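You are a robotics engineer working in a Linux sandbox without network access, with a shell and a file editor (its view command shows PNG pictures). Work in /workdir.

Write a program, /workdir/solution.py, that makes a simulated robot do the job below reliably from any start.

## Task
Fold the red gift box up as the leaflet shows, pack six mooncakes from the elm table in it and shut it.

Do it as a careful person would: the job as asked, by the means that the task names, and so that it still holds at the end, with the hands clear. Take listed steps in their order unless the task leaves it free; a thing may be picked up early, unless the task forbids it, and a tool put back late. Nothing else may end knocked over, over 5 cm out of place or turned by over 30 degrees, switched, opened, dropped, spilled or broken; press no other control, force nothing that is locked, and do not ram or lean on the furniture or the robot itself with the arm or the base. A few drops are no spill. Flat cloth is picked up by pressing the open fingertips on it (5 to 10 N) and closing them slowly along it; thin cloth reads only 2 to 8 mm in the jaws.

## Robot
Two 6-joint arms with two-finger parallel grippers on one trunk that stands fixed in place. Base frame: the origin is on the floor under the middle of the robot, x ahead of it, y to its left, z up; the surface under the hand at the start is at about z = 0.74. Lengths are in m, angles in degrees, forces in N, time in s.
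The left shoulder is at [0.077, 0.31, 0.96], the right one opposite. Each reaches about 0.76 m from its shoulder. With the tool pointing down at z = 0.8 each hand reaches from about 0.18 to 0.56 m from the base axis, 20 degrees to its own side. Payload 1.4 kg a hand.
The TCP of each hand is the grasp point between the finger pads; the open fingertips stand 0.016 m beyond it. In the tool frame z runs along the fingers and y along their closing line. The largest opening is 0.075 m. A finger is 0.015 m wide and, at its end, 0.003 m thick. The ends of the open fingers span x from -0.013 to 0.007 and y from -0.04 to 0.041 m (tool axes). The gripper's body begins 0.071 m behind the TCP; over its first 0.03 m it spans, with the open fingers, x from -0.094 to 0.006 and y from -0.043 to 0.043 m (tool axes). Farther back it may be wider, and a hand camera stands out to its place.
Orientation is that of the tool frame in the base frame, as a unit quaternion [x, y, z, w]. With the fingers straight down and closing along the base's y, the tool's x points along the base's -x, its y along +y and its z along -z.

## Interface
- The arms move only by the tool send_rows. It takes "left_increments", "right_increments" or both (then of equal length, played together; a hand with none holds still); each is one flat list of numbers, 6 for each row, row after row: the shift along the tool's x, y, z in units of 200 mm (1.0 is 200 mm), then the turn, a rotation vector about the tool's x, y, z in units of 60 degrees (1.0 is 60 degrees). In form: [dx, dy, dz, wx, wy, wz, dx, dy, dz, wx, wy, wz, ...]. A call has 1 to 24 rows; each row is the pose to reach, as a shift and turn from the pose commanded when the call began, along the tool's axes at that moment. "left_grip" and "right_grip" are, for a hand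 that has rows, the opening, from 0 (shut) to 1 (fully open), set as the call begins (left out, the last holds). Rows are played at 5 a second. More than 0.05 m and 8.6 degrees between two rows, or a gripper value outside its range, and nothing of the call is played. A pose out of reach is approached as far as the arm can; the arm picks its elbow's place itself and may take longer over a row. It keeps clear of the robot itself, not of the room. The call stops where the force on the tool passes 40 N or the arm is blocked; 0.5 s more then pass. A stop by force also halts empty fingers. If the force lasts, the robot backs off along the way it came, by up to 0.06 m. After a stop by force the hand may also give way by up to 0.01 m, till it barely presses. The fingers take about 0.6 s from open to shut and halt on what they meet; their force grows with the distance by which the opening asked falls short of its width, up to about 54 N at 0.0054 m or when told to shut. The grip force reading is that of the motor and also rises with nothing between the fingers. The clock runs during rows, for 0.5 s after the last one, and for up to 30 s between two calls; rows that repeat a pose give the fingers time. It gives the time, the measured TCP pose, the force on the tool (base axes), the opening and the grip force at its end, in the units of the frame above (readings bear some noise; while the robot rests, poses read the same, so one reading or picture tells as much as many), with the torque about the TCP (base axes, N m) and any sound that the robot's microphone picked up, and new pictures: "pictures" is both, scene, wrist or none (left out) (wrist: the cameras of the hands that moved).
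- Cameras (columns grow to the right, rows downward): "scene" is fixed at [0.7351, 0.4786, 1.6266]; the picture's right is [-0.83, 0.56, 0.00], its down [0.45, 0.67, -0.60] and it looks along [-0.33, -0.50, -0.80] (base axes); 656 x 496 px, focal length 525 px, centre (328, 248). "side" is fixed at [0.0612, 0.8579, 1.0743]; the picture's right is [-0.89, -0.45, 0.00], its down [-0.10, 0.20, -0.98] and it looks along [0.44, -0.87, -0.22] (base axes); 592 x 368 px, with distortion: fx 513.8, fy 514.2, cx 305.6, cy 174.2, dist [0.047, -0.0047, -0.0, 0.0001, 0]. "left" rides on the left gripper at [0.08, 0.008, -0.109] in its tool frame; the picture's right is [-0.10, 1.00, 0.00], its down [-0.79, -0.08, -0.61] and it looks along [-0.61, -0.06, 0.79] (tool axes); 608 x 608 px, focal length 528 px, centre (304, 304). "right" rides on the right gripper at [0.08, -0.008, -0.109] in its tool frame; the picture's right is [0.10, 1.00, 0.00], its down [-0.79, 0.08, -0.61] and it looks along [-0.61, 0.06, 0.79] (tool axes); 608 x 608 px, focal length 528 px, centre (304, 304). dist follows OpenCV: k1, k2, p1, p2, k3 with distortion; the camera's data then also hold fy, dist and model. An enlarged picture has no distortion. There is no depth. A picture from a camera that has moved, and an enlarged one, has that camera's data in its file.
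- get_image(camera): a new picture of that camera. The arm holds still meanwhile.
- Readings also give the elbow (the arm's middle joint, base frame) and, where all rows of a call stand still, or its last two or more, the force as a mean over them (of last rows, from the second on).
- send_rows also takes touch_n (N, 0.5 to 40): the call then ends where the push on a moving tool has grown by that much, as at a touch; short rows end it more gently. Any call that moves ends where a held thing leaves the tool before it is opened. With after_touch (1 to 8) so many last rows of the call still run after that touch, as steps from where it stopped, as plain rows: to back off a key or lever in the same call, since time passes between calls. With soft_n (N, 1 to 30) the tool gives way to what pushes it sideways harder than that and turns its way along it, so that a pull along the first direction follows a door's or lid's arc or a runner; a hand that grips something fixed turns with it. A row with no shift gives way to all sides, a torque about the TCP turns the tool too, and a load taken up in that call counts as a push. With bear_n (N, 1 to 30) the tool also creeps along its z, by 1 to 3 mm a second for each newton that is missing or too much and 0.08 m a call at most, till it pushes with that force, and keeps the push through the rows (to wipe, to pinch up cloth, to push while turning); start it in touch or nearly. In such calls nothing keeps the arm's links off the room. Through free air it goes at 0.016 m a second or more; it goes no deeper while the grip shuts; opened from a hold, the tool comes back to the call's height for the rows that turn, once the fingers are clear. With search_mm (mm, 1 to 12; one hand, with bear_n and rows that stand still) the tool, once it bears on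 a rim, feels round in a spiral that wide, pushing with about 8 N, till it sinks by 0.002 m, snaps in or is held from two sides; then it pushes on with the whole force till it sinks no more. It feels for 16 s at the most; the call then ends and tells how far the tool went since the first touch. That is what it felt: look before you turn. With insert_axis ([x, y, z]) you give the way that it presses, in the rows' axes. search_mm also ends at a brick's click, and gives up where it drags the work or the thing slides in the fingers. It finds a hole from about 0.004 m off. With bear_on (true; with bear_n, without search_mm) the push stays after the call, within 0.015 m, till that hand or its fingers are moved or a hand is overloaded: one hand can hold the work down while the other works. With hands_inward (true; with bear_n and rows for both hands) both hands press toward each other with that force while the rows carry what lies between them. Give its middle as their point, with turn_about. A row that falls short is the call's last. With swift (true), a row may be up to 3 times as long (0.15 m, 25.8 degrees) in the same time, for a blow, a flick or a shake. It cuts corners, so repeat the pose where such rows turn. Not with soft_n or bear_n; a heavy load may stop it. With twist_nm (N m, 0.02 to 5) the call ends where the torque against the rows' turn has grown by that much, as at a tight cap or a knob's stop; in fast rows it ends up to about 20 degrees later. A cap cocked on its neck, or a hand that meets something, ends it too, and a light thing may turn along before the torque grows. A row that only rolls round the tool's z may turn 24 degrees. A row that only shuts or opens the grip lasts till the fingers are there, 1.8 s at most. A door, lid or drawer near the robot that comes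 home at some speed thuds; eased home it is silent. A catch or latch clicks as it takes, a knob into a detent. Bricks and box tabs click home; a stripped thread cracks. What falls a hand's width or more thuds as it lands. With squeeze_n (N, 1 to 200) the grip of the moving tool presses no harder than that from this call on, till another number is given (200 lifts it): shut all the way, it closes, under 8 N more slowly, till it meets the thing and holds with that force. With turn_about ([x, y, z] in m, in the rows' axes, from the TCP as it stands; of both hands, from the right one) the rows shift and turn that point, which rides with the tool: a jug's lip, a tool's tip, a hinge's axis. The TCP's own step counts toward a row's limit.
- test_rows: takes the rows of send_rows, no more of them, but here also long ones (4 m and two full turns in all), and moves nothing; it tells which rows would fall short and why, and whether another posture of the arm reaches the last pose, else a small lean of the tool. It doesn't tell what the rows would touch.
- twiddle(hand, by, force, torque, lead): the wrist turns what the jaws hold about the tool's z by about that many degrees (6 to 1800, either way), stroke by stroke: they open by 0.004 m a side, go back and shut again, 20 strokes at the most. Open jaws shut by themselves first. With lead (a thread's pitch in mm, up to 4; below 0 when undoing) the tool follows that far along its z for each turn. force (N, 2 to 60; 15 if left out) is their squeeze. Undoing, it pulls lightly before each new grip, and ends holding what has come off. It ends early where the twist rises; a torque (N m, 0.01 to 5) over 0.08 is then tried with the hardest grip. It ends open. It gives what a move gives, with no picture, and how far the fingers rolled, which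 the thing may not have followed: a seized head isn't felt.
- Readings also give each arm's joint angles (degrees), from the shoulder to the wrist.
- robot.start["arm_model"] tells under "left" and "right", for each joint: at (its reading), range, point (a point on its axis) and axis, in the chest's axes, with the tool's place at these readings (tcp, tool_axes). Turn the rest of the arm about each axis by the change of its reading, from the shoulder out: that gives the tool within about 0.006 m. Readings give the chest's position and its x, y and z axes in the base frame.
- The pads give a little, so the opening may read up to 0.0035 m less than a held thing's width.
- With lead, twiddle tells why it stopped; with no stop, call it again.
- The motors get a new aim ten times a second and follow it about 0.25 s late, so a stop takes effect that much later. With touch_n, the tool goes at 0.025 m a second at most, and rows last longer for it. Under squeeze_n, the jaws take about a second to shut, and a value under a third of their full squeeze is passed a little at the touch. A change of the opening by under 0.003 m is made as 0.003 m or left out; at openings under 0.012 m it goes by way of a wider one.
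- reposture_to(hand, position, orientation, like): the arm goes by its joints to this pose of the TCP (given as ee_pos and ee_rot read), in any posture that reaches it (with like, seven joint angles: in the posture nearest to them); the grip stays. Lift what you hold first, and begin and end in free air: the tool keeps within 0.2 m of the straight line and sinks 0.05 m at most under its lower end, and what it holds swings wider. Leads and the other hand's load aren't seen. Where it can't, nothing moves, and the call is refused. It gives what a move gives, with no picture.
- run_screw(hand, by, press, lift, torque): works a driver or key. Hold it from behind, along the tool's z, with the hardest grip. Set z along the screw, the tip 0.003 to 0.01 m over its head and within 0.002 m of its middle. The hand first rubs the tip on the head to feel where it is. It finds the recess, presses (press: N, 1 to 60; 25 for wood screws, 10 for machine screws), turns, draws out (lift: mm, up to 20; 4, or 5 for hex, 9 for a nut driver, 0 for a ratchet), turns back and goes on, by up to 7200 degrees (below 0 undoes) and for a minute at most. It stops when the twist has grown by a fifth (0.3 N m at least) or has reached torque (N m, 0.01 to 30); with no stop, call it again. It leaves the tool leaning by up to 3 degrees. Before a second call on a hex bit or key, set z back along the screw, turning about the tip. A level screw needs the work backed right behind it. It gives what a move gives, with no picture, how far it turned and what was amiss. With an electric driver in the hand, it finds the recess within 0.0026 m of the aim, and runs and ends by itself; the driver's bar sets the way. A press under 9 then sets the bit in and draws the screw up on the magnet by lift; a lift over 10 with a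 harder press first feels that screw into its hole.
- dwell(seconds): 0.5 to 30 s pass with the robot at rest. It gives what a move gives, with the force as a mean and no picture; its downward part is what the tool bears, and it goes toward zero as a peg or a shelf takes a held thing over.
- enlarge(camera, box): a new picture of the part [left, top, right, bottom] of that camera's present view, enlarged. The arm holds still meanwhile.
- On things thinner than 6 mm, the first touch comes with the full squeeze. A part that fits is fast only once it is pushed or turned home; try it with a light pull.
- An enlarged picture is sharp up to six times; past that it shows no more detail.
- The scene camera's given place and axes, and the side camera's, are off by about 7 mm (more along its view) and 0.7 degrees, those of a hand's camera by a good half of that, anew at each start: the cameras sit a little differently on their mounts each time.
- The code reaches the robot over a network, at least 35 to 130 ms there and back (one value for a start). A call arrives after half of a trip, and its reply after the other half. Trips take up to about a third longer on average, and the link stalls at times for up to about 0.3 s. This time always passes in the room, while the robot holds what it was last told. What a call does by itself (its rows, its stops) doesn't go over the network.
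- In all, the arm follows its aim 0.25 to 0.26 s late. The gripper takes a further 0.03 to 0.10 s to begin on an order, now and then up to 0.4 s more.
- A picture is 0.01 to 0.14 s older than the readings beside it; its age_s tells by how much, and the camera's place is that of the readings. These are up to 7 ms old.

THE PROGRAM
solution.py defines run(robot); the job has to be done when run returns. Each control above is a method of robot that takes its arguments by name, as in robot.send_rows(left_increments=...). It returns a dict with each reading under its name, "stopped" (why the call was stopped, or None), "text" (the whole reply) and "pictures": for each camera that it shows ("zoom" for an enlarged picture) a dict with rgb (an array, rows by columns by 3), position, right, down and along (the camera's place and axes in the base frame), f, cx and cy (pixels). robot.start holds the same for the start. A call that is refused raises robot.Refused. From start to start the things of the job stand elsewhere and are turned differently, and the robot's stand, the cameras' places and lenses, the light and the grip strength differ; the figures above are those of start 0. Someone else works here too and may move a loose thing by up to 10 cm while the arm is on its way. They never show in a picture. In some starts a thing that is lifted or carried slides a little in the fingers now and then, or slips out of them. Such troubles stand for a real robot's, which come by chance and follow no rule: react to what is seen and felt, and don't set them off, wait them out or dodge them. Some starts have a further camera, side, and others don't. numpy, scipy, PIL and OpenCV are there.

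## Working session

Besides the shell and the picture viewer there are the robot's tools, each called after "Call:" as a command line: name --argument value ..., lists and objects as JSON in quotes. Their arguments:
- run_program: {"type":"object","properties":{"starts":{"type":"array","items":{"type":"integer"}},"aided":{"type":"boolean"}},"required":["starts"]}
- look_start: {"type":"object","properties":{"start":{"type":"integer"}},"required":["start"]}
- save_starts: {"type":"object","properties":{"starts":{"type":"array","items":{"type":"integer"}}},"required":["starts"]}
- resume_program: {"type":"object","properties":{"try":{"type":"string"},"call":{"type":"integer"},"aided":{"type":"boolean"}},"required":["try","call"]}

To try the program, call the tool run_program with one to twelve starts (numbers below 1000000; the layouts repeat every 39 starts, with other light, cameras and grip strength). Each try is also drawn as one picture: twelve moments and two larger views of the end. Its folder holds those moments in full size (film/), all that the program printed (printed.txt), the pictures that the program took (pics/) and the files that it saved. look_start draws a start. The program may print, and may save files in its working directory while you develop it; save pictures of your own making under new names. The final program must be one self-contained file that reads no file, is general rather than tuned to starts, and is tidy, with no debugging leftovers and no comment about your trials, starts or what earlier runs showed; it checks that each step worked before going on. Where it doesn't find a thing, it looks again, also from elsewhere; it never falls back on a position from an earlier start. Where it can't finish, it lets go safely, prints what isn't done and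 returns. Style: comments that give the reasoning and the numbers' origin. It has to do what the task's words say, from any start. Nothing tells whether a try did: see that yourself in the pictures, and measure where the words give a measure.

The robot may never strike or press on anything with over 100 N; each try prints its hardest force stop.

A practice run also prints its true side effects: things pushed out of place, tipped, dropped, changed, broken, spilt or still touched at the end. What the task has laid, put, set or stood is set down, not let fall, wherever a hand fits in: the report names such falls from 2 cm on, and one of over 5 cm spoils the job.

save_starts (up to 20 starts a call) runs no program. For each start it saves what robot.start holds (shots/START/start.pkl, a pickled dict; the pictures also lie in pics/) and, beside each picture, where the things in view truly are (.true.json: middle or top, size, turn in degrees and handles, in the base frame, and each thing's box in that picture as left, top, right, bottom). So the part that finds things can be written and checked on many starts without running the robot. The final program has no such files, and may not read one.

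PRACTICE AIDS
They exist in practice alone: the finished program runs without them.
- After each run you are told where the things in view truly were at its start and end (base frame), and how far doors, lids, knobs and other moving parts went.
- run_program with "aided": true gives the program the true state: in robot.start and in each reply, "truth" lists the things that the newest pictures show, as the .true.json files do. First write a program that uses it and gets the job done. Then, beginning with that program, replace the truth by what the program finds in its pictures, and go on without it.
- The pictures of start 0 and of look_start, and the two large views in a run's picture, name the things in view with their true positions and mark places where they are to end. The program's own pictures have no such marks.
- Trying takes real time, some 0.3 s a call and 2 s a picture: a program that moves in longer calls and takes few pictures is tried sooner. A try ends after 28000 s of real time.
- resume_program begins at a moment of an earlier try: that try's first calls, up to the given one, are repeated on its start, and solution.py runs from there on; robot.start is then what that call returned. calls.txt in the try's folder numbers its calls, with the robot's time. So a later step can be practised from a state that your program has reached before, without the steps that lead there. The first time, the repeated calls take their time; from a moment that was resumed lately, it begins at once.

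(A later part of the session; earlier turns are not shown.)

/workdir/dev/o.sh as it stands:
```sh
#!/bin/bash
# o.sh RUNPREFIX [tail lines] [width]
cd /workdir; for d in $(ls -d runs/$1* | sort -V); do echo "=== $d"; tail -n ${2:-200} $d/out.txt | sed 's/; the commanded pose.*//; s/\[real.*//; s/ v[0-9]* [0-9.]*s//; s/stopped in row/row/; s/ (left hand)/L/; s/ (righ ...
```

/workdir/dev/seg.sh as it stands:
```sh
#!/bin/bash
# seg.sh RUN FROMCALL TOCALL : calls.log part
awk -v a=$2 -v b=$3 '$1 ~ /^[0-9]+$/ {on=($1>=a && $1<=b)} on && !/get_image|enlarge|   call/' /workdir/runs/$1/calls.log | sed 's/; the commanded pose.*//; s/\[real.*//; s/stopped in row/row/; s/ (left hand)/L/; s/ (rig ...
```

```bash
cd /workdir; sed -n 330,574p src/4_sight.py
```

```text
                    r = ((pixels - found) * normals).sum(1)
                    # Neighbouring points err alike, so each counts for little; far-off ones for less.
                    noise = (1 + 0.4 * reach * scale) * np.sqrt(1 + (r / (0.3 + 0.3 * reach * scale)) ** 2)
                    rows.append(np.column_stack([r, J]) / noise[:, None])
                rows = np.vstack(rows)
                return rows[:, 0], rows[:, 1:]

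            P = self.solve(measure, prior, 3)
        self.P = P

    def support(self, views, tolerance=0.003):
        """For each panel, the number of its edge points that are seen and that should be."""
        seen, due = np.zeros((2, len(NAMES)))
        for view in views:
            camera = self.camera(view)[0]
            _, points, tangents, shown = card_edges(camera[:3, 3], self.motions(), slice(None))
            value, weight = view.agreement(apply(inverse(camera), points), tangents @ camera[:3, :3], tolerance)
            seen += np.bincount(RIM_PANEL, shown * weight * value, len(NAMES))
            due += np.bincount(RIM_PANEL, shown * weight, len(NAMES))
        return seen, due

    def seek_box(self, views, way, angle, count):
        """The best pose for the box as it is folded, up to so far from the expected one."""
        sets = []
        for view in views:
            camera = self.camera(view)[0]
            _, points, tangents, shown = card_edges(camera[:3, 3], self.motions(), slice(None, None, 2))
            sets.append((view, inverse(camera), apply(inverse(self.box), points[shown]), tangents[shown] @ self.box[:3, :3]))
        guess = np.array([*self.box[:2, 3], yaw_of(self.box)])

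        def score(tries, tolerance):
            total = -0.02 * length((tries - guess) / [0.001, 0.001, 0.4]) * (way < 0.05)
            for (view, back, points, tangents), part in itertools.product(sets, range(0, len(tries), 1000)):
                T = back @ on_table(*tries[part:part + 1000].T)
                value, weight = view.agreement(spread(T, points), tangents @ T[:, :3, :3].swapaxes(1, 2),
                                               tolerance * np.clip(way / 0.06, 0.7, 1.7))
                total[part:part + 1000] += ((value - 0.25) * weight).sum(1)
            return total

        return on_table(*hunt(score, guess, guess, [way, way, angle], count))

    def discover(self, views):
        """Find the flat blank, in whichever picture shows it best and however it is turned."""
        finds = []
        for view, yaw in itertools.product(views, (180, 240, 120, 0, 60, 300)):
            self.box = on_table(0.45, 0.0, yaw)
            self.box = self.seek_box([view], 0.2, 32, 3000)
            seen, due = (n.sum() for n in self.support([view], 0.006))
            finds.append((seen / (due + 40), self.box))
            if finds[-1][0] > 0.7:
                break
        share, self.box = max(finds, key=lambda find: find[0])
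        return share

    def seek_folds(self, views, group):
        """The best angles for a group of creases; it takes some evidence to leave the expected ones."""
        which = [CREASES.index(name) for name in group]
        pick = np.flatnonzero(CARRIES[which].any(0)[RIM_PANEL])[::2 if len(which) > 1 else 1]
        angles, cameras = np.degrees(self["folds"]), [self.camera(view)[0] for view in views]
        price = 2 if max(map(self.doubt.get, group)) == self.TOUCHED else 10

        def score(tries, tolerance):
            shapes = np.tile(angles, (len(tries), 1))
            shapes[:, which] = tries
            motions, total = self.box @ fold(shapes), -price * np.minimum(length(tries - angles[which]) / 30, 1)
            for view, camera in zip(views, cameras):
                _, points, tangents, shown = card_edges(camera[:3, 3], motions, pick)
                value, weight = view.agreement(apply(inverse(camera), points), tangents @ camera[:3, :3],
                                               tolerance * (0.5 if len(which) == 1 else 1))
                total += ((value - 0.4) * weight * shown).sum(1)
            return total

        limits = np.array(list(group.values()))
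        best = hunt(score, angles[which], limits.mean(1), np.ptp(limits, axis=1) / 2, (40, 300, 700)[len(which) - 1])
        self.x[self.part["folds"][which]] = np.radians(best)

    def follow(self, views):
        """Find the box and its creases again; gives the share of its edges that the pictures bear out."""
        best = None
        expected = self.x.copy(), self.P.copy()
        for way, angle, count in ((0.02, 8, 600), (0.13, 40, 8000)):
            self.x, self.P = (a.copy() for a in expected)
            self.box = self.seek_box(views, way, angle, count)
            for _ in range(2):
                for group in self.GROUPS:
                    seen, due = (n[[NAMES.index(name) for name in group]] for n in self.support(views))
                    if any(map(self.doubt.get, group)) and (np.any(seen < 0.75 * due - 1) or due.sum() < 8):
                        self.seek_folds(views, group)
                before = self.x.copy()
                self.P = expected[1].copy()
                self.loosen(0.02, 1)
                self.refine(views)
                if abs(self.x - before)[self.part["box"][:2]].max() < 0.002:
                    break
            seen, due = self.support(views)
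            share = seen.sum() / (due.sum() + 10)
            if best is None or share > best[0]:
                best = share, self.x, self.P
            if share > 0.55:
                break
        share, self.x, self.P = best
        self.doubt = {name: min(doubt, self.LEFT_ALONE) for name, doubt in self.doubt.items()}
        return share

    def adjust(self, view, way):
        """Learn from one picture whose camera may be off by so much; gives edge points seen and due."""
        before = self.x.copy(), self.P.copy()
        self.refine([view], (0.008, 0.004, 0.003, 0.002), self.seek_box([view], way, way * 200, int(way * 50000)))
        seen, due = (n.sum() for n in self.support([view]))
        if seen < 0.5 * due:
            self.x, self.P = before
        return seen, due


# ------------------------------------------------------------------------------------------------
# The table from above: pictures are laid onto a level grid of cells.

CELL = 2 * MM
CELLS = np.stack(np.meshgrid(np.arange(0.1, 0.8, CELL), np.arange(-0.64, 0.52, CELL), indexing="ij"), -1)


def from_above(belief, view, height):
    """For each cell at a height: whether the picture shows it, its warmth over the wood's, and its redness."""
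    pixels = view.project(belief.camera(view)[0], np.dstack([CELLS, np.full(CELLS.shape[:2], height)]))
    pixels = np.clip(pixels, -9, 9999).astype(np.float32)
    free, warm, red = (cv2.remap(image, pixels, None, cv2.INTER_LINEAR) for image in (view.free, view.warm, view.red))
    wood = view.warm[(view.red < 0.05) & (view.warm > 0.25) & (view.free > 0)]
    return free > 0, warm - (np.median(wood) if len(wood) > 500 else 0.55), red


def disc_mean(image, radius):
    reach = np.arange(-int(radius / CELL), int(radius / CELL) + 1) * CELL
    disc = (np.hypot(*np.meshgrid(reach, reach)) <= radius).astype(np.float32)
    return cv2.filter2D(image.astype(np.float32), -1, disc / disc.sum())


def find_cakes(belief, view):
    """Cakes, and the cells where there is bare wood or card.

    A cake is warmer than the wood, and its warmth varies with its pattern. Seen aslant it is an
    oblong, but only the cells of its round base look like pastry both low down and high up.
    """
    (free, warm, red), (free_low, warm_low, red_low) = (from_above(belief, view, TABLE + h * CAKE_HEIGHT) for h in (0.85, 0.2))
    free &= free_low
    pastry = free & (np.minimum(warm, warm_low) > 0.17) & (np.maximum(red, red_low) < RED)
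    inner, outer = disc_mean(pastry, 20 * MM), disc_mean(pastry, 40 * MM)
    mottled = disc_mean(abs(warm - cv2.GaussianBlur(warm, (0, 0), 3)) * pastry, 20 * MM)
    likeness = cv2.GaussianBlur(inner - 0.5 * outer, (0, 0), 1)
    peaks = ((likeness == ndimage.maximum_filter(likeness, 17)) & (inner > 0.72) & (inner - outer > 0.3)
             & (mottled > 0.045) & (disc_mean(free, 28 * MM) > 0.95))
    cakes, points = [], CELLS[pastry]
    for cake in CELLS[peaks]:
        for _ in range(3):
            cake = points[length(points - cake) < 28 * MM].mean(0)
        if all(length(cake - other) > 35 * MM for other in cakes):
            cakes.append(cake)
    bare = disc_mean(free & ((abs(warm) < 0.17) & (red < RED / 2) | (red > RED)), 16 * MM) > 0.85
    return [np.append(cake, TABLE + CAKE_HEIGHT) for cake in cakes], bare


def cell_of(point):
    return tuple(np.clip(np.rint((point[:2] - CELLS[0, 0]) / CELL).astype(int), 0, np.array(CELLS.shape[:2]) - 1))


def in_tray(point):
    return abs(point[0]) < 95 * MM and abs(point[1]) < 72 * MM


class Room:
    """The table's near edge, its right end (a wall stands there), the leaflet, and the cakes.

    Loose cakes are kept in the base frame and packed ones in the box frame, by the middles of their tops.
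    """

    NARROWEST = -0.43  # the right arm's foot needs so much room, so the wall is no nearer

    def __init__(self):
        self.edge, self.end, self.leaflet = 0.15, self.NARROWEST, np.array([[1.0, 0, TABLE]])
        self.loose, self.packed, self.vacated = [], [], []

    def all_cakes(self, box):
        return np.reshape(self.loose + [apply(box, cake) for cake in self.packed], (-1, 3))

    @contextlib.contextmanager
    def without(self, cakes):
        """For planning what follows once some cakes have been taken away."""
        kept, self.loose = self.loose, [cake for cake in self.loose if all(length(cake - it) > 0.02 for it in cakes)]
        try:
            yield
        finally:
            self.loose = kept

    def margin(self, centres):
        """For each pose of an arm, its margin from the wall with its sill and from the leaflet."""
        centres, radii = centres[:, COARSE], RADII[COARSE]
        wall = centres[..., 1] - self.end - 0.015 * (centres[..., 2] > 0.95)
        leaflet = cdist(centres.reshape(-1, 3), self.leaflet).min(1).reshape(wall.shape) - 0.005
        return (np.minimum(wall, leaflet) - radii).min(1) / 0.02

    def survey(self, belief, views):
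        """Nothing makes a cell look like the table but the table, so one picture's word is enough."""
        seen = table = np.zeros(CELLS.shape[:2], bool)
        for view in views:
            free, warm, _ = from_above(belief, view, TABLE)
            seen, table = seen | free, table | (free & (warm > -0.25))
        (x, y), (box_x, box_y) = np.moveaxis(CELLS, -1, 0), belief.box[:2, 3]

        def border(values, where, start):
            """Coming from a start on the table, the last value at which the table shows."""
            lines = np.unique(values[where & (values <= start)])[::-2]
            shown = np.array([table[line].sum() > 0.5 * seen[line].sum() > 5
                              for line in (where & (values == value) for value in lines)])
            return lines[ndimage.binary_opening(shown, np.ones(6))].min(initial=start)

        self.edge = border(x, abs(y - box_y) < 0.25, box_x)
        self.end = min(border(y, abs(x - self.edge - 0.15) < 0.12, box_y), self.NARROWEST)
        standing = disc_mean(seen & ~table & (x > self.edge + 0.25) & (y > self.end + 0.04), 14 * MM) > 0.9
        standing = disc_mean(standing, 12 * MM) > 0.001
        # The leaflet leans back from its foot, and rises by less than 1.5 in 1.
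        depth = np.cumsum(standing, 0) * CELL
        face = np.dstack([CELLS, TABLE + 1.5 * depth])[::5, ::7][(standing & (depth < 0.13))[::5, ::7]]
        self.leaflet = face if len(face) else self.leaflet

    def notice(self, belief, view):
        """Cakes in a picture replace those known near them, unless seen at a low angle.

        A known cake is gone where its place is in plain sight and bare. Gives the cakes that show.
        """
        (found, bare), eye, box = find_cakes(belief, view), belief.camera(view)[0][:3, 3], belief.box

        def gone(cake):
            ray = cake + np.outer(np.arange(0, 0.25, 0.008), unit(eye - cake))
            return bare[cell_of(cake)] and from_panels(belief.motions(), ray).min() > 0.016

        def steep(cake):
            return unit(eye - cake)[2] > 0.55

        found = [cake for cake in found if cake[0] > self.edge + 0.015 and self.end < cake[1] < 0.42
                 and (steep(cake) or not in_tray(apply(inverse(box), cake)))]
        self.packed = [cake for cake in self.packed if not gone(apply(box, cake))]
        known, self.loose = [cake for cake in self.loose if not gone(cake)], []
        for cake in list(filter(steep, found)) + known + found:
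            if length(self.all_cakes(box) - cake).min(initial=1) > 44 * MM:
                self.loose.append(cake)
        return found
```

```bash
cd /workdir; ls runs | tail -12; for s in 42 43 54 75 66 51; do echo "=== $s"; dev/o.sh 095_start$s 22 200; done
```

```text
093_start7
094_start32
095_start40
095_start42
095_start43
095_start47
095_start51
095_start54
095_start60
095_start66
095_start73
095_start75
=== 42
=== runs/095_start42
c5@418 0.72 right (18, 90) (18, 225) [ 397. -413.]->[354. 30.] 
 look@436 t=846 B(0.417,0.057,171) fr89 ri85 in94 ba11 li16 fl70 sN89 sF90 feN90 feF90 beN87 beF82 wN85 wF86 | err(7,2,-0.2) ri-5 in+5 cakes 1+5
c6@436 0.74 right (18, 105) (18, 225) [ 470. -386.]->[363. 86.] 
 look@450 t=880 B(0.417,0.058,171) fr89 ri85 in94 ba11 li16 fl70 sN89 sF90 feN90 feF90 beN87 beF82 wN85 wF86 | err(8,2,-0.3) ri-5 cakes 0+6
ShutLid@450 0.32 left (35, -1) (0, 1) 
 call 456 row 4L: slip
 call 461 row 6L: slip
 look@476 t=939 B(0.420,0.062,170) fr89 ri85 in94 ba82 li46 fl70 sN89 sF90 feN90 feF90 beN89 beF89 wN85 wF86 | err(7,1,-0.5) ri-5 STALE? ba=51 VF cakes 1+6
ShutLid@476 0.41 left (35, -1) (20, 1) 
 TROUBLE@480 the box isn't where it was in ['do:2074', 'g:2617', 'g:2601']
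 look@488 t=962 B(0.421,0.067,172) fr89 ri91 in88 ba82 li44 fl70 sN89 sF89 feN90 feF90 beN89 beF89 wN85 wF86 | err(7,1,-0.5) ri-11 STALE? ba=47 VF cakes 0+6
ShutLid@488 0.38 left (35, -1) (20, 1) 
 TROUBLE@492 the box isn't where it was in ['do:2074', 'g:2617', 'g:2601']
 look@498 t=982 B(0.423,0.073,173) fr89 ri91 in88 ba82 li43 fl70 sN89 sF89 feN90 feF90 beN89 beF89 wN85 wF86 | err(7,1,-0.1) ri-11 STALE? ba=45 VF cakes 0+6
ShutLid@498 0.32 left (35, -1) (20, 1) 
 call 504 row 9L: slip
 look@523 t=1044 B(0.433,0.132,176) fr89 ri92 in88 li9 fl68 sN89 sF89 feN90 feF90 beN87 beF87 wN85 wF84 | err(7,1,-0.6) ri-12 in+12 cakes 0+6
ShutLid@523 0.26 left (35, -1) (0, 1) 
 TROUBLE@527 the box isn't where it was in ['do:2074', 'g:2617', 'g:2601']
 look@535 t=1065 B(0.435,0.134,177) fr89 ri92 in87 li14 fl68 sN89 sF89 feN90 feF90 beN87 beF87 wN85 wF84 | err(7,1,0.3) ri-12 in+12 cakes 0+6
END
[sim 1065 calls 535 real 1484 cpu 87 rss 434]
=== 43
=== runs/095_start43
Carry@470 0.95 left ('front', 0, 0, -1) -> (0.36,0.03,172) 
 look@481 t=914 B(0.365,0.031,172) fr89 ri80 in99 ba12 li17 fl70 sN89 sF89 feN90 feF90 beN87 beF87 wN85 wF86 | err(8,5,-0.6) cakes 1+4
c5@481 0.63 left (8, 210) (8, 210) [303. 3.]->[303. 2.] 
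 look@498 t=939 B(0.365,0.031,172) fr89 ri80 in99 ba12 li17 fl70 sN89 sF89 feN90 feF90 beN87 beF87 wN85 wF86 | err(8,5,-0.8) cakes 1+5
Carry@498 1.05 left ('front', 0, 0, -1) -> (0.36,0.03,188) 
 look@509 t=959 B(0.360,0.031,187) fr89 ri80 in99 ba12 li17 fl70 sN89 sF89 feN90 feF90 beN87 beF87 wN85 wF86 | err(9,2,-0.0) cakes 1+5
c6@509 -0.04 left (8, 225) (8, 210) [300. 43.]->[300. 43.] 
 look@522 t=987 B(0.360,0.031,187) fr89 ri81 in98 ba12 li17 fl70 sN89 sF89 feN90 feF90 beN87 beF87 wN85 wF86 | err(9,2,-0.0) cakes 0+6
Carry@522 0.96 left ('front', 0.04, 0, -1) -> (0.39,0.03,164) 
 look@533 t=1005 B(0.392,0.030,164) fr89 ri81 in98 ba12 li17 fl70 sN89 sF89 feN90 feF90 beN87 beF87 wN85 wF86 | err(7,5,-0.6) cakes 0+6
ShutLid@533 0.36 left (35, -1) (0, 1) 
 call 539 row 20L: slip
 call 542 row 3L: slip
 call 545 row 12L: slip
 look@572 t=1072 B(0.410,0.094,170) fr89 ri91 in88 ba37 li26 fl59 sN89 sF89 feN90 feF90 beN87 beF87 wN85 wF86 | err(7,6,-0.3) ri-11 in+11 cakes 0+4
 look@588 t=1083 B(0.410,0.094,170) fr89 ri91 in88 ba37 li26 fl59 sN89 sF89 feN90 feF90 beN87 beF87 wN85 wF86 | err(7,6,-0.3) ri-11 in+11 cakes 0+4
 look@600 t=1093 B(0.410,0.094,170) fr89 ri91 in88 ba37 li26 fl59 sN89 sF89 feN90 feF90 beN87 beF87 wN85 wF86 | err(7,6,-0.3) ri-11 in+11 cakes 1+4
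c5@600 0.22 left (50, 135) (50, 105) [518. 76.]->[460. 48.] 
 TROUBLE@604 the left jaws don't hold what they should in ['do:2394', 'pinch:1189', 'check_grip:1194']
 look@610 t=1114 B(0.425,0.071,190) fr89 ri91 in88 ba39 li26 fl59 sN89 sF89 feN90 feF90 beN87 beF87 wN85 wF86 | err(9,2,-0.2) wN-8 ri-11 in+11 STALE? beN=11 wF=62 VF cakes 1+4
END
[sim 1114 calls 610 real 1554 cpu 116 rss 604]
=== 54
=== runs/095_start54
c4@382 0.95 right (18, 225) (18, 225) [ 571. -357.]->[430. 56.] 
 look@396 t=781 B(0.427,0.036,172) fr89 ri82 in97 ba24 li8 fl72 sN89 sF90 feN90 feF90 beN87 beF82 wN85 wF86 | err(6,-4,0.3) cakes 1+4
c5@396 0.66 right (18, 90) (18, 225) [ 423. -432.]->[365. 7.] 
 look@414 t=815 B(0.426,0.036,172) fr89 ri82 in97 ba24 li8 fl72 sN89 sF90 feN90 feF90 beN87 beF82 wN85 wF86 | err(7,-4,0.3) cakes 2+4
c5@414 0.75 left (18, 210) (18, 225) [369. 14.]->[363. 8.] 
 look@427 t=838 B(0.426,0.036,172) fr89 ri82 in97 ba24 li8 fl72 sN89 sF90 feN90 feF90 beN87 beF82 wN85 wF86 | err(6,-4,0.4) cakes 1+5
c6@427 0.75 right (18, 180) (18, 225) [ 542. -402.]->[371. 64.] 
 look@441 t=867 B(0.426,0.037,172) fr89 ri82 in97 ba24 li8 fl72 sN89 sF90 feN90 feF90 beN87 beF82 wN85 wF86 | err(6,-4,0.4) cakes 0+6
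Carry@441 1.04 left ('front', 0, 0, -1) -> (0.42,0.06,164) 
 look@452 t=884 B(0.419,0.057,165) fr89 ri82 in97 ba24 li8 fl72 sN89 sF90 feN90 feF90 beN87 beF82 wN85 wF86 | err(8,-3,0.8) cakes 0+6
ShutLid@452 0.53 left (35, -1) (0, 1) 
 call 462 row 8L: slip
 look@477 t=943 B(0.443,0.093,167) fr89 ri90 in89 ba45 li25 fl58 sN89 sF90 feN90 feF90 beN87 beF87 wN85 wF86 | err(7,-4,1.1) ri-10 in+10 cakes 0+6
ShutLid@477 0.52 left (35, -1) (20, 1) 
 TROUBLE@484 a pose is out of reach in ['do:2078', 'both:1176']
 look@504 t=982 B(0.448,0.088,172) fr89 ri92 in87 ba49 li34 fl58 sN89 sF90 feN90 feF90 beN87 beF90 wN85 wF86 | err(6,-5,1.3) ri-12 in+12 cakes 0+3
 look@520 t=998 B(0.448,0.088,172) fr89 ri92 in87 ba49 li34 fl58 sN89 sF90 feN90 feF90 beN87 beF90 wN85 wF86 | err(6,-5,1.3) ri-12 in+12 cakes 0+3
 look@536 t=1012 B(0.448,0.089,172) fr89 ri92 in87 ba49 li34 fl58 sN89 sF90 feN90 feF90 beN87 beF90 wN85 wF86 | err(6,-6,1.4) ri-12 in+12 cakes 0+3
 look@552 t=1025 B(0.448,0.089,172) fr89 ri92 in87 ba49 li34 fl58 sN89 sF90 feN90 feF90 beN87 beF90 wN85 wF86 | err(6,-6,1.4) ri-12 in+12 cakes 0+3
 look@568 t=1038 B(0.448,0.089,172) fr89 ri92 in87 ba49 li34 fl58 sN89 sF90 feN90 feF90 beN87 beF90 wN85 wF86 | err(6,-7,1.4) ri-12 in+12 cakes 0+3
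END
[sim 1038 calls 568 real 1440 cpu 92 rss 621]
=== 75
=== runs/095_start75
MoveCake@472 1.03 right (40, 195) (40, 240) [ 666. -247.]->[ 534. -240.] 
 look@484 t=938 B(0.417,0.057,171) fr89 ri78 in101 ba12 li16 fl70 sN88 sF88 feN90 feF90 beN87 beF83 wN85 wF86 | err(15,2,-0.1) cakes 1+5
c6@484 0.76 right (8, 225) (8, 210) [ 535. -237.]->[363. 86.] 
 look@498 t=965 B(0.417,0.057,171) fr89 ri78 in101 ba12 li16 fl70 sN88 sF88 feN90 feF90 beN87 beF83 wN85 wF86 | err(14,2,-0.1) cakes 0+6
ShutLid@498 0.16 left (35, -1) (20, 1) 
 call 509 row 8L: slip
 call 513 row 9L: slip
 look@525 t=1026 B(0.422,0.110,169) fr89 ri84 in95 ba80 li36 fl83 sN89 sF89 feN90 feF90 beN100 beF100 wN84 wF84 | err(14,2,0.1) ri-4 STALE? ba=49 beF=87 VF cakes 0+6
ShutLid@525 0.26 left (35, -1) (20, 1) 
 TROUBLE@529 the box isn't where it was in ['do:2074', 'g:2617', 'g:2601']
 look@535 t=1045 B(0.422,0.110,169) fr89 ri84 in94 ba47 li36 fl83 sN89 sF89 feN90 feF90 beN100 beF100 wN84 wF84 | err(14,3,0.5) ri-4 cakes 0+6
ShutLid@535 0.27 left (35, -1) (20, 1) 
 call 545 row 6L: slip
 look@560 t=1102 B(0.422,0.117,170) fr89 ri84 in94 ba80 li49 fl83 sN89 sF89 feN90 feF90 beN89 beF89 wN85 wF86 | err(14,2,-0.3) ri-4 in+5 STALE? ba=51 VF cakes 0+6
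ShutLid@560 0.14 left (0, -1) (-20, -1) 
 TROUBLE@564 the box isn't where it was in ['do:2074', 'g:2617', 'g:2601']
 look@572 t=1122 B(0.423,0.117,170) fr89 ri85 in94 ba80 li49 fl83 sN89 sF89 feN90 feF90 beN89 beF89 wN85 wF86 | err(14,3,0.6) ri-5 STALE? ba=52 VF cakes 0+6
ShutLid@572 0.13 left (35, -1) (0, 1) 
 TROUBLE@576 the box isn't where it was in ['do:2074', 'g:2617', 'g:2601']
 look@582 t=1139 B(0.423,0.117,170) fr89 ri85 in94 ba80 li49 fl83 sN89 sF89 feN90 feF90 beN89 beF89 wN85 wF86 | err(14,3,-0.3) ri-5 STALE? ba=52 VF cakes 0+6
END
[sim 1139 calls 582 real 1601 cpu 95 rss 433]
=== 66
=== runs/095_start66
c1@390 1.02 left (18, 255) (18, 150) [476. 288.]->[469. 12.] 
 look@404 t=752 B(0.416,0.056,171) fr89 ri78 in101 ba11 li14 fl70 sN88 sF88 feN90 feF90 beN86 beF82 wN85 wF86 | err(1,2,0.2) cakes 5+1
c2@404 0.95 left (30, 195) (30, 135) [614. 299.]->[477. 67.] 
 look@417 t=776 B(0.417,0.057,171) fr89 ri78 in101 ba11 li14 fl70 sN88 sF88 feN90 feF90 beN86 beF82 wN85 wF86 | err(1,2,0.2) cakes 4+2
c3@417 1.02 left (18, 270) (18, 180) [339. 286.]->[411. 20.] 
 look@430 t=803 B(0.417,0.056,171) fr89 ri78 in101 ba11 li14 fl70 sN88 sF88 feN90 feF90 beN86 beF82 wN85 wF86 | err(1,2,0.2) cakes 3+3
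c4@430 1.02 right (18, 195) (18, 225) [ 503. -363.]->[420. 76.] 
 look@444 t=830 B(0.417,0.056,171) fr89 ri78 in101 ba11 li14 fl70 sN88 sF88 feN90 feF90 beN86 beF82 wN85 wF86 | err(1,2,0.2) cakes 2+4
c5@444 0.80 right (18, 120) (18, 225) [ 322. -322.]->[354. 29.] 
 look@458 t=858 B(0.417,0.056,171) fr89 ri78 in101 ba11 li14 fl70 sN88 sF88 feN90 feF90 beN86 beF82 wN85 wF86 | err(1,2,0.2) cakes 1+5
c6@458 0.80 right (18, 120) (18, 225) [ 382. -333.]->[362. 85.] 
 look@472 t=890 B(0.417,0.056,171) fr89 ri78 in101 ba11 li14 fl70 sN88 sF88 feN90 feF90 beN86 beF82 wN85 wF86 | err(1,2,0.2) cakes 0+6
ShutLid@472 0.44 left (35, -1) (0, 1) 
 TROUBLE@476 the box isn't where it was in ['do:2074', 'g:2617', 'g:2601']
 look@484 t=909 B(0.419,0.060,172) fr89 ri88 in91 ba11 li13 fl70 sN89 sF89 feN90 feF90 beN86 beF82 wN85 wF86 | err(2,2,0.4) ri-8 in+8 cakes 0+6
ShutLid@484 0.41 left (35, -1) (0, 1) 
 call 495 row 6L: slip
 look@510 t=968 B(0.419,0.061,173) fr89 ri88 in91 ba87 li91 fl88 sN89 sF89 feN90 feF90 beN89 beF89 wN87 wF86 | err(2,2,-0.1) ri-8 wN+4 in+8 li+14 VF cakes 0+6
PressLid@510 1.04 left (0, 240) 
 look@519 t=987 B(0.419,0.062,173) fr89 ri88 in91 ba87 li94 fl86 sN90 sF89 feN90 feF90 beN89 beF89 wN87 wF87 | err(2,2,-0.1) ri-8 wN-8 in+8 fl-45 VF cakes 0+6
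END
[sim 987 calls 519 real 1362 cpu 79 rss 433]
=== 51
=== runs/095_start51
 call 678 row 5L: slip
 call 687 row 3L: slip
 call 690 row 6L: slip
 look@695 t=1266 B(0.417,0.146,181) fr89 ri85 in94 ba80 li36 fl73 sN89 sF89 feN90 feF90 beN94 beF96 wN84 wF84 | err(12,5,-0.4) ri-5 in+5 STALE? ba=50 VF cakes 1+6
ShutLid@695 0.19 left (0, -1) (-35, 1) 
 TROUBLE@699 the box isn't where it was in ['do:2074', 'g:2617', 'g:2601']
 look@705 t=1286 B(0.416,0.151,180) fr89 ri89 in90 ba80 li32 fl73 sN89 sF89 feN90 feF90 beN87 beF96 wN84 wF84 | err(12,5,0.1) ri-9 in+9 STALE? ba=41 VF cakes 2+6
ShutLid@705 0.18 left (0, -1) (-35, 1) 
 TROUBLE@709 the box isn't where it was in ['do:2074', 'g:2617', 'g:2601']
 look@715 t=1303 B(0.417,0.150,180) fr89 ri89 in90 ba80 li31 fl72 sN89 sF89 feN90 feF90 beN87 beF96 wN84 wF84 | err(11,6,0.1) ri-9 in+9 STALE? ba=39 VF cakes 2+6
ShutLid@715 0.18 left (0, -1) (-35, 1) 
 TROUBLE@719 the box isn't where it was in ['do:2074', 'g:2617', 'g:2601']
 look@725 t=1320 B(0.417,0.150,180) fr89 ri89 in90 ba80 li31 fl72 sN89 sF89 feN90 feF90 beN87 beF96 wN84 wF84 | err(11,6,0.2) fl-6 ri-9 li+4 in+9 STALE? ba=36 VF cakes 2+6
Carry@725 0.56 left ('front', 0.04, 35, -1) -> (0.44,0.14,171) 
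 look@736 t=1337 B(0.431,0.137,171) fr89 ri87 in92 ba40 li31 fl72 sN89 sF89 feN90 feF90 beN87 beF96 wN84 wF84 | err(10,9,-0.7) ri-7 in+7 cakes 2+6
ShutLid@736 0.10 left (35, -1) (0, 1) 
 call 746 row 6L: slip
 look@761 t=1400 B(0.433,0.141,172) fr89 ri87 in92 ba86 li87 fl90 sN89 sF89 feN90 feF90 beN89 beF89 wN87 wF86 | err(10,8,-1.1) wN-9 fl-19 ri-7 in+7 VF cakes 2+6
PressLid@761 1.04 left (0, 90) 
 look@770 t=1416 B(0.432,0.141,172) fr89 ri87 in92 ba86 li95 fl84 sN90 sF89 feN90 feF90 beN90 beF89 wN87 wF87 | err(10,8,-0.9) wN-7 ri-7 beN+12 in+7 STALE? fl=67 VF cakes 2+6
END
[sim 1416 calls 770 real 1976 cpu 130 rss 433]
```

```bash
cd /workdir; cat src/2_carton.py
```

```text
# ------------------------------------------------------------------------------------------------
# The carton. Box frame: the origin is on the table under the middle of the floor panel, y points
# to the lid, z up; +x is the "near" side. The outlines are the die line in mm, measured on
# pictures of the flat blank. Creases lie in the card's middle plane.

CARD = 2.7 * MM
NEAR, FAR = 1, -1
CAKE_RADIUS, CAKE_HEIGHT = 24 * MM, 26 * MM
# The cakes' tops when packed: 10 mm between them, and room along the walls for the wings and the flap.
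SPOTS = [np.array([x, y, CARD + CAKE_HEIGHT]) for x, y in MM * grid((-58, 0, 58), (37, -20))]


def die_line():
    """name: (parent, point on the crease, axis that folds the panel up, outline anticlockwise)."""
    def mirrored(*half):
        return list(half) + [(-x, y) for x, y in half[::-1]]

    panels = {
        "floor": (None, (0, 0), X, mirrored((96.4, -74.1), (96.4, 74.2))),
        "front": ("floor", (0, -74.1), -X, mirrored((97.9, -115.2), (97.9, -74.1))),
        "rim": ("front", (0, -115.2), -X, mirrored((94.1, -121.9), (94.1, -115.2))),
        "inner": ("rim", (0, -121.9), -X, mirrored((90.9, -162), (94.1, -121.9))),
        "back": ("floor", (0, 74.2), X, mirrored((96.4, 74.2), (96.4, 115.2))),
        "lid": ("back", (0, 115.2), X, mirrored((92.5, 115.2), (92.5, 253.1))),
        "flap": ("lid", (0, 253.1), X, mirrored((87, 253.1), (75.5, 285.6))),
    }
    halves = {
        "side": ("floor", (96.4, 0), -Y, [(96.4, -70.7), (137.5, -70.7), (137.5, 70.7), (96.4, 70.7)]),
        "front ear": ("side", (118, -70.7), -X,
                      [(100, -70.7), (100, -124.8), (125.7, -124.8), (135.6, -104.8), (135.6, -70.7)]),
        "back ear": ("side", (118, 70.7), X,
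                     [(100, 70.7), (135.6, 70.7), (135.6, 98.9), (125.6, 118.8), (100, 118.8)]),
        "wing": ("lid", (92.2, 184), -Y, [(92.2, 121.1), (96.9, 122.1), (101.9, 124.4), (110.7, 132.9),
                                          (117.9, 143.5), (125, 157.4), (125, 233.5), (92.2, 245.9)]),
    }
    for (name, (parent, (x, y), axis, outline)), s in itertools.product(halves.items(), (NEAR, FAR)):
        panels[name, s] = ((parent, s) if parent in halves else parent, (s * x, y), axis * [1, s, 1],
                           [(s * a, b) for a, b in outline[::s]])
    return {name: (parent, np.array([x * MM, y * MM, CARD / 2]), axis, np.array(outline) * MM)
            for name, (parent, (x, y), axis, outline) in panels.items()}


def lineage(name):
    """The creases between a panel and the floor, its own first."""
    return [] if name == "floor" else [name] + lineage(PANELS[name][0])


def borders(outline):
    """The corners of an outline, each with the step to the next and that edge's outward normal."""
    steps = np.roll(outline, -1, 0) - outline
    return outline, steps, unit(steps[:, ::-1] * [1, -1])


def half_planes(outline):
    """An outline as eight half planes (normal x, normal y, offset)."""
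    corners, _, normals = borders(outline)
    return np.resize(np.column_stack([normals, (normals * corners).sum(1)]), (8, 3))


PANELS = die_line()
NAMES = list(PANELS)
CREASES = NAMES[1:]
HINGES = {name: hinge(*PANELS[name][1:3]) for name in CREASES}
HALF_PLANES = np.array([half_planes(panel[3]) for panel in PANELS.values()])
CARRIES = np.array([[crease in lineage(name) for name in NAMES] for crease in CREASES])


def fold(angles):
    """Each panel's motion from its place in the flat blank, for the creases' angles in their order."""
    motions = np.zeros(angles.shape[:-1] + (len(NAMES), 4, 4)) + np.eye(4)
    for k, name in enumerate(CREASES):
        parent = motions[..., NAMES.index(PANELS[name][0]), :, :]
        motions[..., k + 1, :, :] = parent @ spin(HINGES[name], angles[..., k])
    return motions


def motion_of(name, folds):
    return functools.reduce(np.matmul, [spin(HINGES[c], folds.get(c, 0.0)) for c in lineage(name)[::-1]])


def on_panel(name, along, out, up=0.0):
    """A point of the flat blank by its place along a crease, out from it and over the card's middle."""
    _, point, axis, _ = PANELS[name]
    return point + along * axis + out * cross(Z, axis) + up * Z


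def beside(local, smear=None):
    """How far points, each drawn out both ways by a smear, lie outside the outlines, in each panel's frame."""
    planes = HALF_PLANES.astype(local.dtype)
    beyond = planes[..., :2] @ local[..., :2].swapaxes(-1, -2) - planes[..., 2:]
    if smear is not None:
        beyond -= abs(planes[..., :2] @ smear[..., :2].swapaxes(-1, -2))
    return beyond.max(-2)


def panel_rims(spacing=5 * MM):
    """Points round each panel: place, outward normal, panel number, and whether the card is cut there."""
    rows = [(*(corner + share * step), *normal, number)
            for number, panel in enumerate(PANELS.values()) for corner, step, normal in zip(*borders(panel[3]))
            for count in [int(length(step) / spacing)] for share in (np.arange(count) + 0.5) / max(count, 1)]
    rows = np.array(rows)
    at, out = (np.column_stack([rows[:, k:k + 2], 0 * rows[:, 0]]) for k in (0, 2))
    # The two tabs stand 2.9 mm proud of the inner wall's free edge.
    at[(at[:, 1] < -161 * MM) & (abs(abs(at[:, 0]) - 53 * MM) < 17 * MM), 1] -= 2.9 * MM
    cut = beside(np.tile(at + 1.5 * MM * out, (len(NAMES), 1, 1))).min(0) > 0
    return at + CARD / 2 * Z, out, rows[:, 4].astype(int), cut


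RIM_AT, RIM_OUT, RIM_PANEL, RIM_CUT = panel_rims()
```

```bash
cd /workdir; dev/seg.sh 095_start42 451 476 190; echo; dev/seg.sh 095_start66 485 519 190
```

```text
451 887 l[11] [-1 -81 81] w19 F[0 -1 0] r[11] [1 282 66] w0 F[1 -0 1] B(-8,-2,0) 
## glance ('left',) err(7,2,-0.3) ri-5 in+5 (np.float64(64.64839557573579), np.float64(67.95244429203504))
453 890 l[11] [8 -73 29] w19 F[-1 0 8] B(-7,-2,0) 
## glance ('right',) err(7,2,-0.3) ri-5 in+5 (np.float64(24.674919665175672), np.float64(26.692474813901008))
455 892 r[4] [-2 225 41] w0 F[-2 0 -1] B(-7,-2,0) 
456 893 l[24] [4 -71 33] w19 F[0 1 0] r[24] [-2 206 58] w0 F[-0 0 -1] B(-8,-0,-1) row 4L: slip
457 899 l[24] [8 -68 29] w20 F[-0 -6 10] r[24] [-3 63 55] w0 F[2 9 4] B(-8,-1,-1) ba91 li43 beF95 beN95 
458 904 dwell {'seconds': 4} fr89 ri85 in94 ba91 li43 feN90 beN102 beF102
459 909 l[23] [7 -71 28] w20 F[-1 -0 9] r[23] [0 8 89] w0 F[0 1 4] B(-8,-1,-1) li55 
460 913 dwell {'seconds': 4} fr89 ri85 in94 ba91 li55 fl70 feN90 feF90
461 915 l[16] [4 -100 43] w19 F[-2 -1 -1] B(-7,-12,0) li51 row 6L: slip
462 918 l[11] [2 -106 147] w19 F[-3 0 0] r[11] [-0 10 87] w0 F[0 1 2] B(-7,-12,0) beF90 beN90 
463 919 l[3] [1 -57 152] w70 F[1 -0 1] B(-7,-12,0) 
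464 921 l[8] [3 -54 78] w70 F[-1 -0 2] B(-7,-12,0) li72 
465 924 r[9] [1 103 29] w0 F[-0 1 1] B(-7,-12,0) 
466 925 r[2] [-0 73 31] w0 F[0 1 2] B(-7,-12,0) 
467 927 l[6] [4 -32 71] w70 F[0 -1 2] r[6] [-1 73 31] w0 F[-0 1 1] B(-9,-7,-1) ba85 li80 
468 929 l[8] [4 -24 72] w71 F[0 -9 5] r[8] [-1 72 32] w0 F[0 7 1] B(-8,-6,0) fl79 
469 930 l[4] [3 -26 68] w71 F[2 -7 10] r[4] [-1 72 32] w0 F[1 6 1] B(-8,-6,0) 
470 932 l[4] [-0 -29 64] w71 F[6 -8 17] r[4] [-1 72 32] w0 F[1 7 1] B(-8,-6,0) fl81 
471 934 l[8] [-2 -35 63] w71 F[4 -0 11] r[8] [-1 74 30] w0 F[-0 -1 -0] B(-9,-6,0) 
472 936 l[6] [1 -55 103] w70 F[1 -0 -1] r[6] [1 122 86] w0 F[-1 -0 -1] B(-9,-6,0) fl70 li67 ba82 
473 939 l[11] [188 -162 241] w75 F[1 -0 0] r[11] [103 329 239] w75 F[0 -0 0] B(-8,-6,0) li46 
## look@476 t=939 v3 1.2s B(0.420,0.062,170) fr89 ri85 in94 ba82 li46 fl70 sN89 sF90 feN90 feF90 beN89 beF89 wN85 wF86 | err(7,1,-0.5) ri-5 STALE? ba=51 VISION FAIL cakes 1+6
## ShutLid@476 0.41 left (35, -1) (20, 1) 

485 918 l[11] [-0 -85 84] w19 F[1 0 1] r[11] [2 286 48] w0 F[0 -1 0] B(-2,-2,-0) 
## glance ('left',) err(2,3,0.4) ri-8 in+8 (np.float64(58.342312784206186), np.float64(61.19094232762099))
487 921 l[11] [3 -73 29] w19 F[1 -0 8] B(-2,-3,-0) 
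## glance ('right',) err(3,4,0.9) ri-8 in+8 (np.float64(54.52373932751121), np.float64(58.5535005450905))
489 922 r[3] [-1 226 33] w0 F[-1 1 -1] B(-3,-4,-1) 
490 928 l[24] [3 -71 30] w20 F[0 -5 7] r[24] [-1 76 55] w0 F[1 3 1] B(-3,-4,-1) ba82 li23 beF89 
491 929 l[3] [3 -71 30] w19 F[-0 -6 8] r[3] [-6 71 47] w0 F[-2 9 4] B(-3,-4,-1) ba91 li21 beF91 
492 933 dwell {'seconds': 4} fr89 ri88 in91 ba91 li21 feN90 feF90 beF93
493 938 l[23] [2 -72 29] w20 F[-1 -2 6] r[23] [2 9 88] w0 F[2 0 2] B(-3,-4,-1) li56 
494 943 dwell {'seconds': 4} fr89 ri88 in91 ba91 li56 fl70 feN90 feF90
495 945 l[16] [1 -102 45] w19 F[0 1 -1] B(-2,-11,-1) li53 row 6L: slip
496 947 l[11] [1 -106 148] w19 F[3 -2 -1] r[11] [1 10 87] w0 F[0 -1 2] B(-2,-11,-1) beN90 
497 949 l[3] [1 -56 152] w69 F[0 -1 -1] B(-2,-11,-1) 
498 951 l[8] [2 -54 78] w69 F[-0 -0 3] B(-2,-11,-1) li72 
499 953 r[9] [-1 101 31] w0 F[0 1 1] B(-2,-11,-1) 
500 954 r[2] [1 75 29] w0 F[0 1 -0] B(-2,-11,-1) 
501 956 l[6] [3 -32 69] w69 F[4 -3 3] r[6] [1 75 29] w0 F[1 0 1] B(-2,-6,-1) ba85 li81 beF89 
502 958 l[8] [3 -23 72] w70 F[0 -10 4] r[8] [1 73 30] w0 F[1 7 1] B(-2,-6,-1) li79 fl91 
503 959 l[4] [4 -26 62] w70 F[0 -9 7] r[4] [1 73 30] w0 F[-0 7 -0] B(-3,-5,-1) li84 
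504 961 l[4] [4 -27 49] w70 F[-1 -10 6] r[4] [1 73 29] w0 F[2 9 3] B(-3,-5,0) li91 
505 963 l[8] [3 -32 48] w70 F[-1 -0 3] r[8] [1 75 27] w0 F[0 1 -0] B(-3,-5,0) fl88 
506 965 l[6] [2 -56 102] w69 F[-0 1 -0] r[6] [2 122 83] w0 F[-2 -1 -0] B(-3,-5,0) 
507 968 l[11] [178 -171 241] w74 F[-1 1 -0] r[11] [118 324 237] w74 F[-1 -1 1] B(-3,-5,0) 
## look@510 t=968 v3 1.2s B(0.419,0.061,173) fr89 ri88 in91 ba87 li91 fl88 sN89 sF89 feN90 feF90 beN89 beF89 wN87 wF86 | err(2,2,-0.1) ri-8 wN+4 in+8 li+14 VISION FAIL cakes 0+6
## PressLid@510 1.04 left (0, 240) 
511 973 l[17] [3 -42 107] w0 F[2 -0 -0] B(0,0,0) 
## glance ('left',) err(1,0,-0.1) (np.float64(51.846859332648464), np.float64(54.01208548782317))
513 976 l[13] [-3 -44 39] w0 F[-2 0 9] B(-1,-0,0) fl86 li94 
514 981 dwell {'seconds': 4} fr89 ri88 in91 li94 fl86 feN90 feF90 wF87
515 983 l[5] [-0 -43 98] w0 F[1 0 -1] B(-1,-0,0) 
516 987 l[17] [179 -166 238] w75 F[-0 1 0] B(-1,-0,0) sN90 
## look@519 t=987 v3 0.7s B(0.419,0.062,173) fr89 ri88 in91 ba87 li94 fl86 sN90 sF89 feN90 feF90 beN89 beF89 wN87 wF87 | err(2,2,-0.1) ri-8 wN-8 in+8 fl-45 VISION FAIL cakes 0+6
## END
## [sim 987 calls 519 real 1362 cpu 79 rss 433]
```

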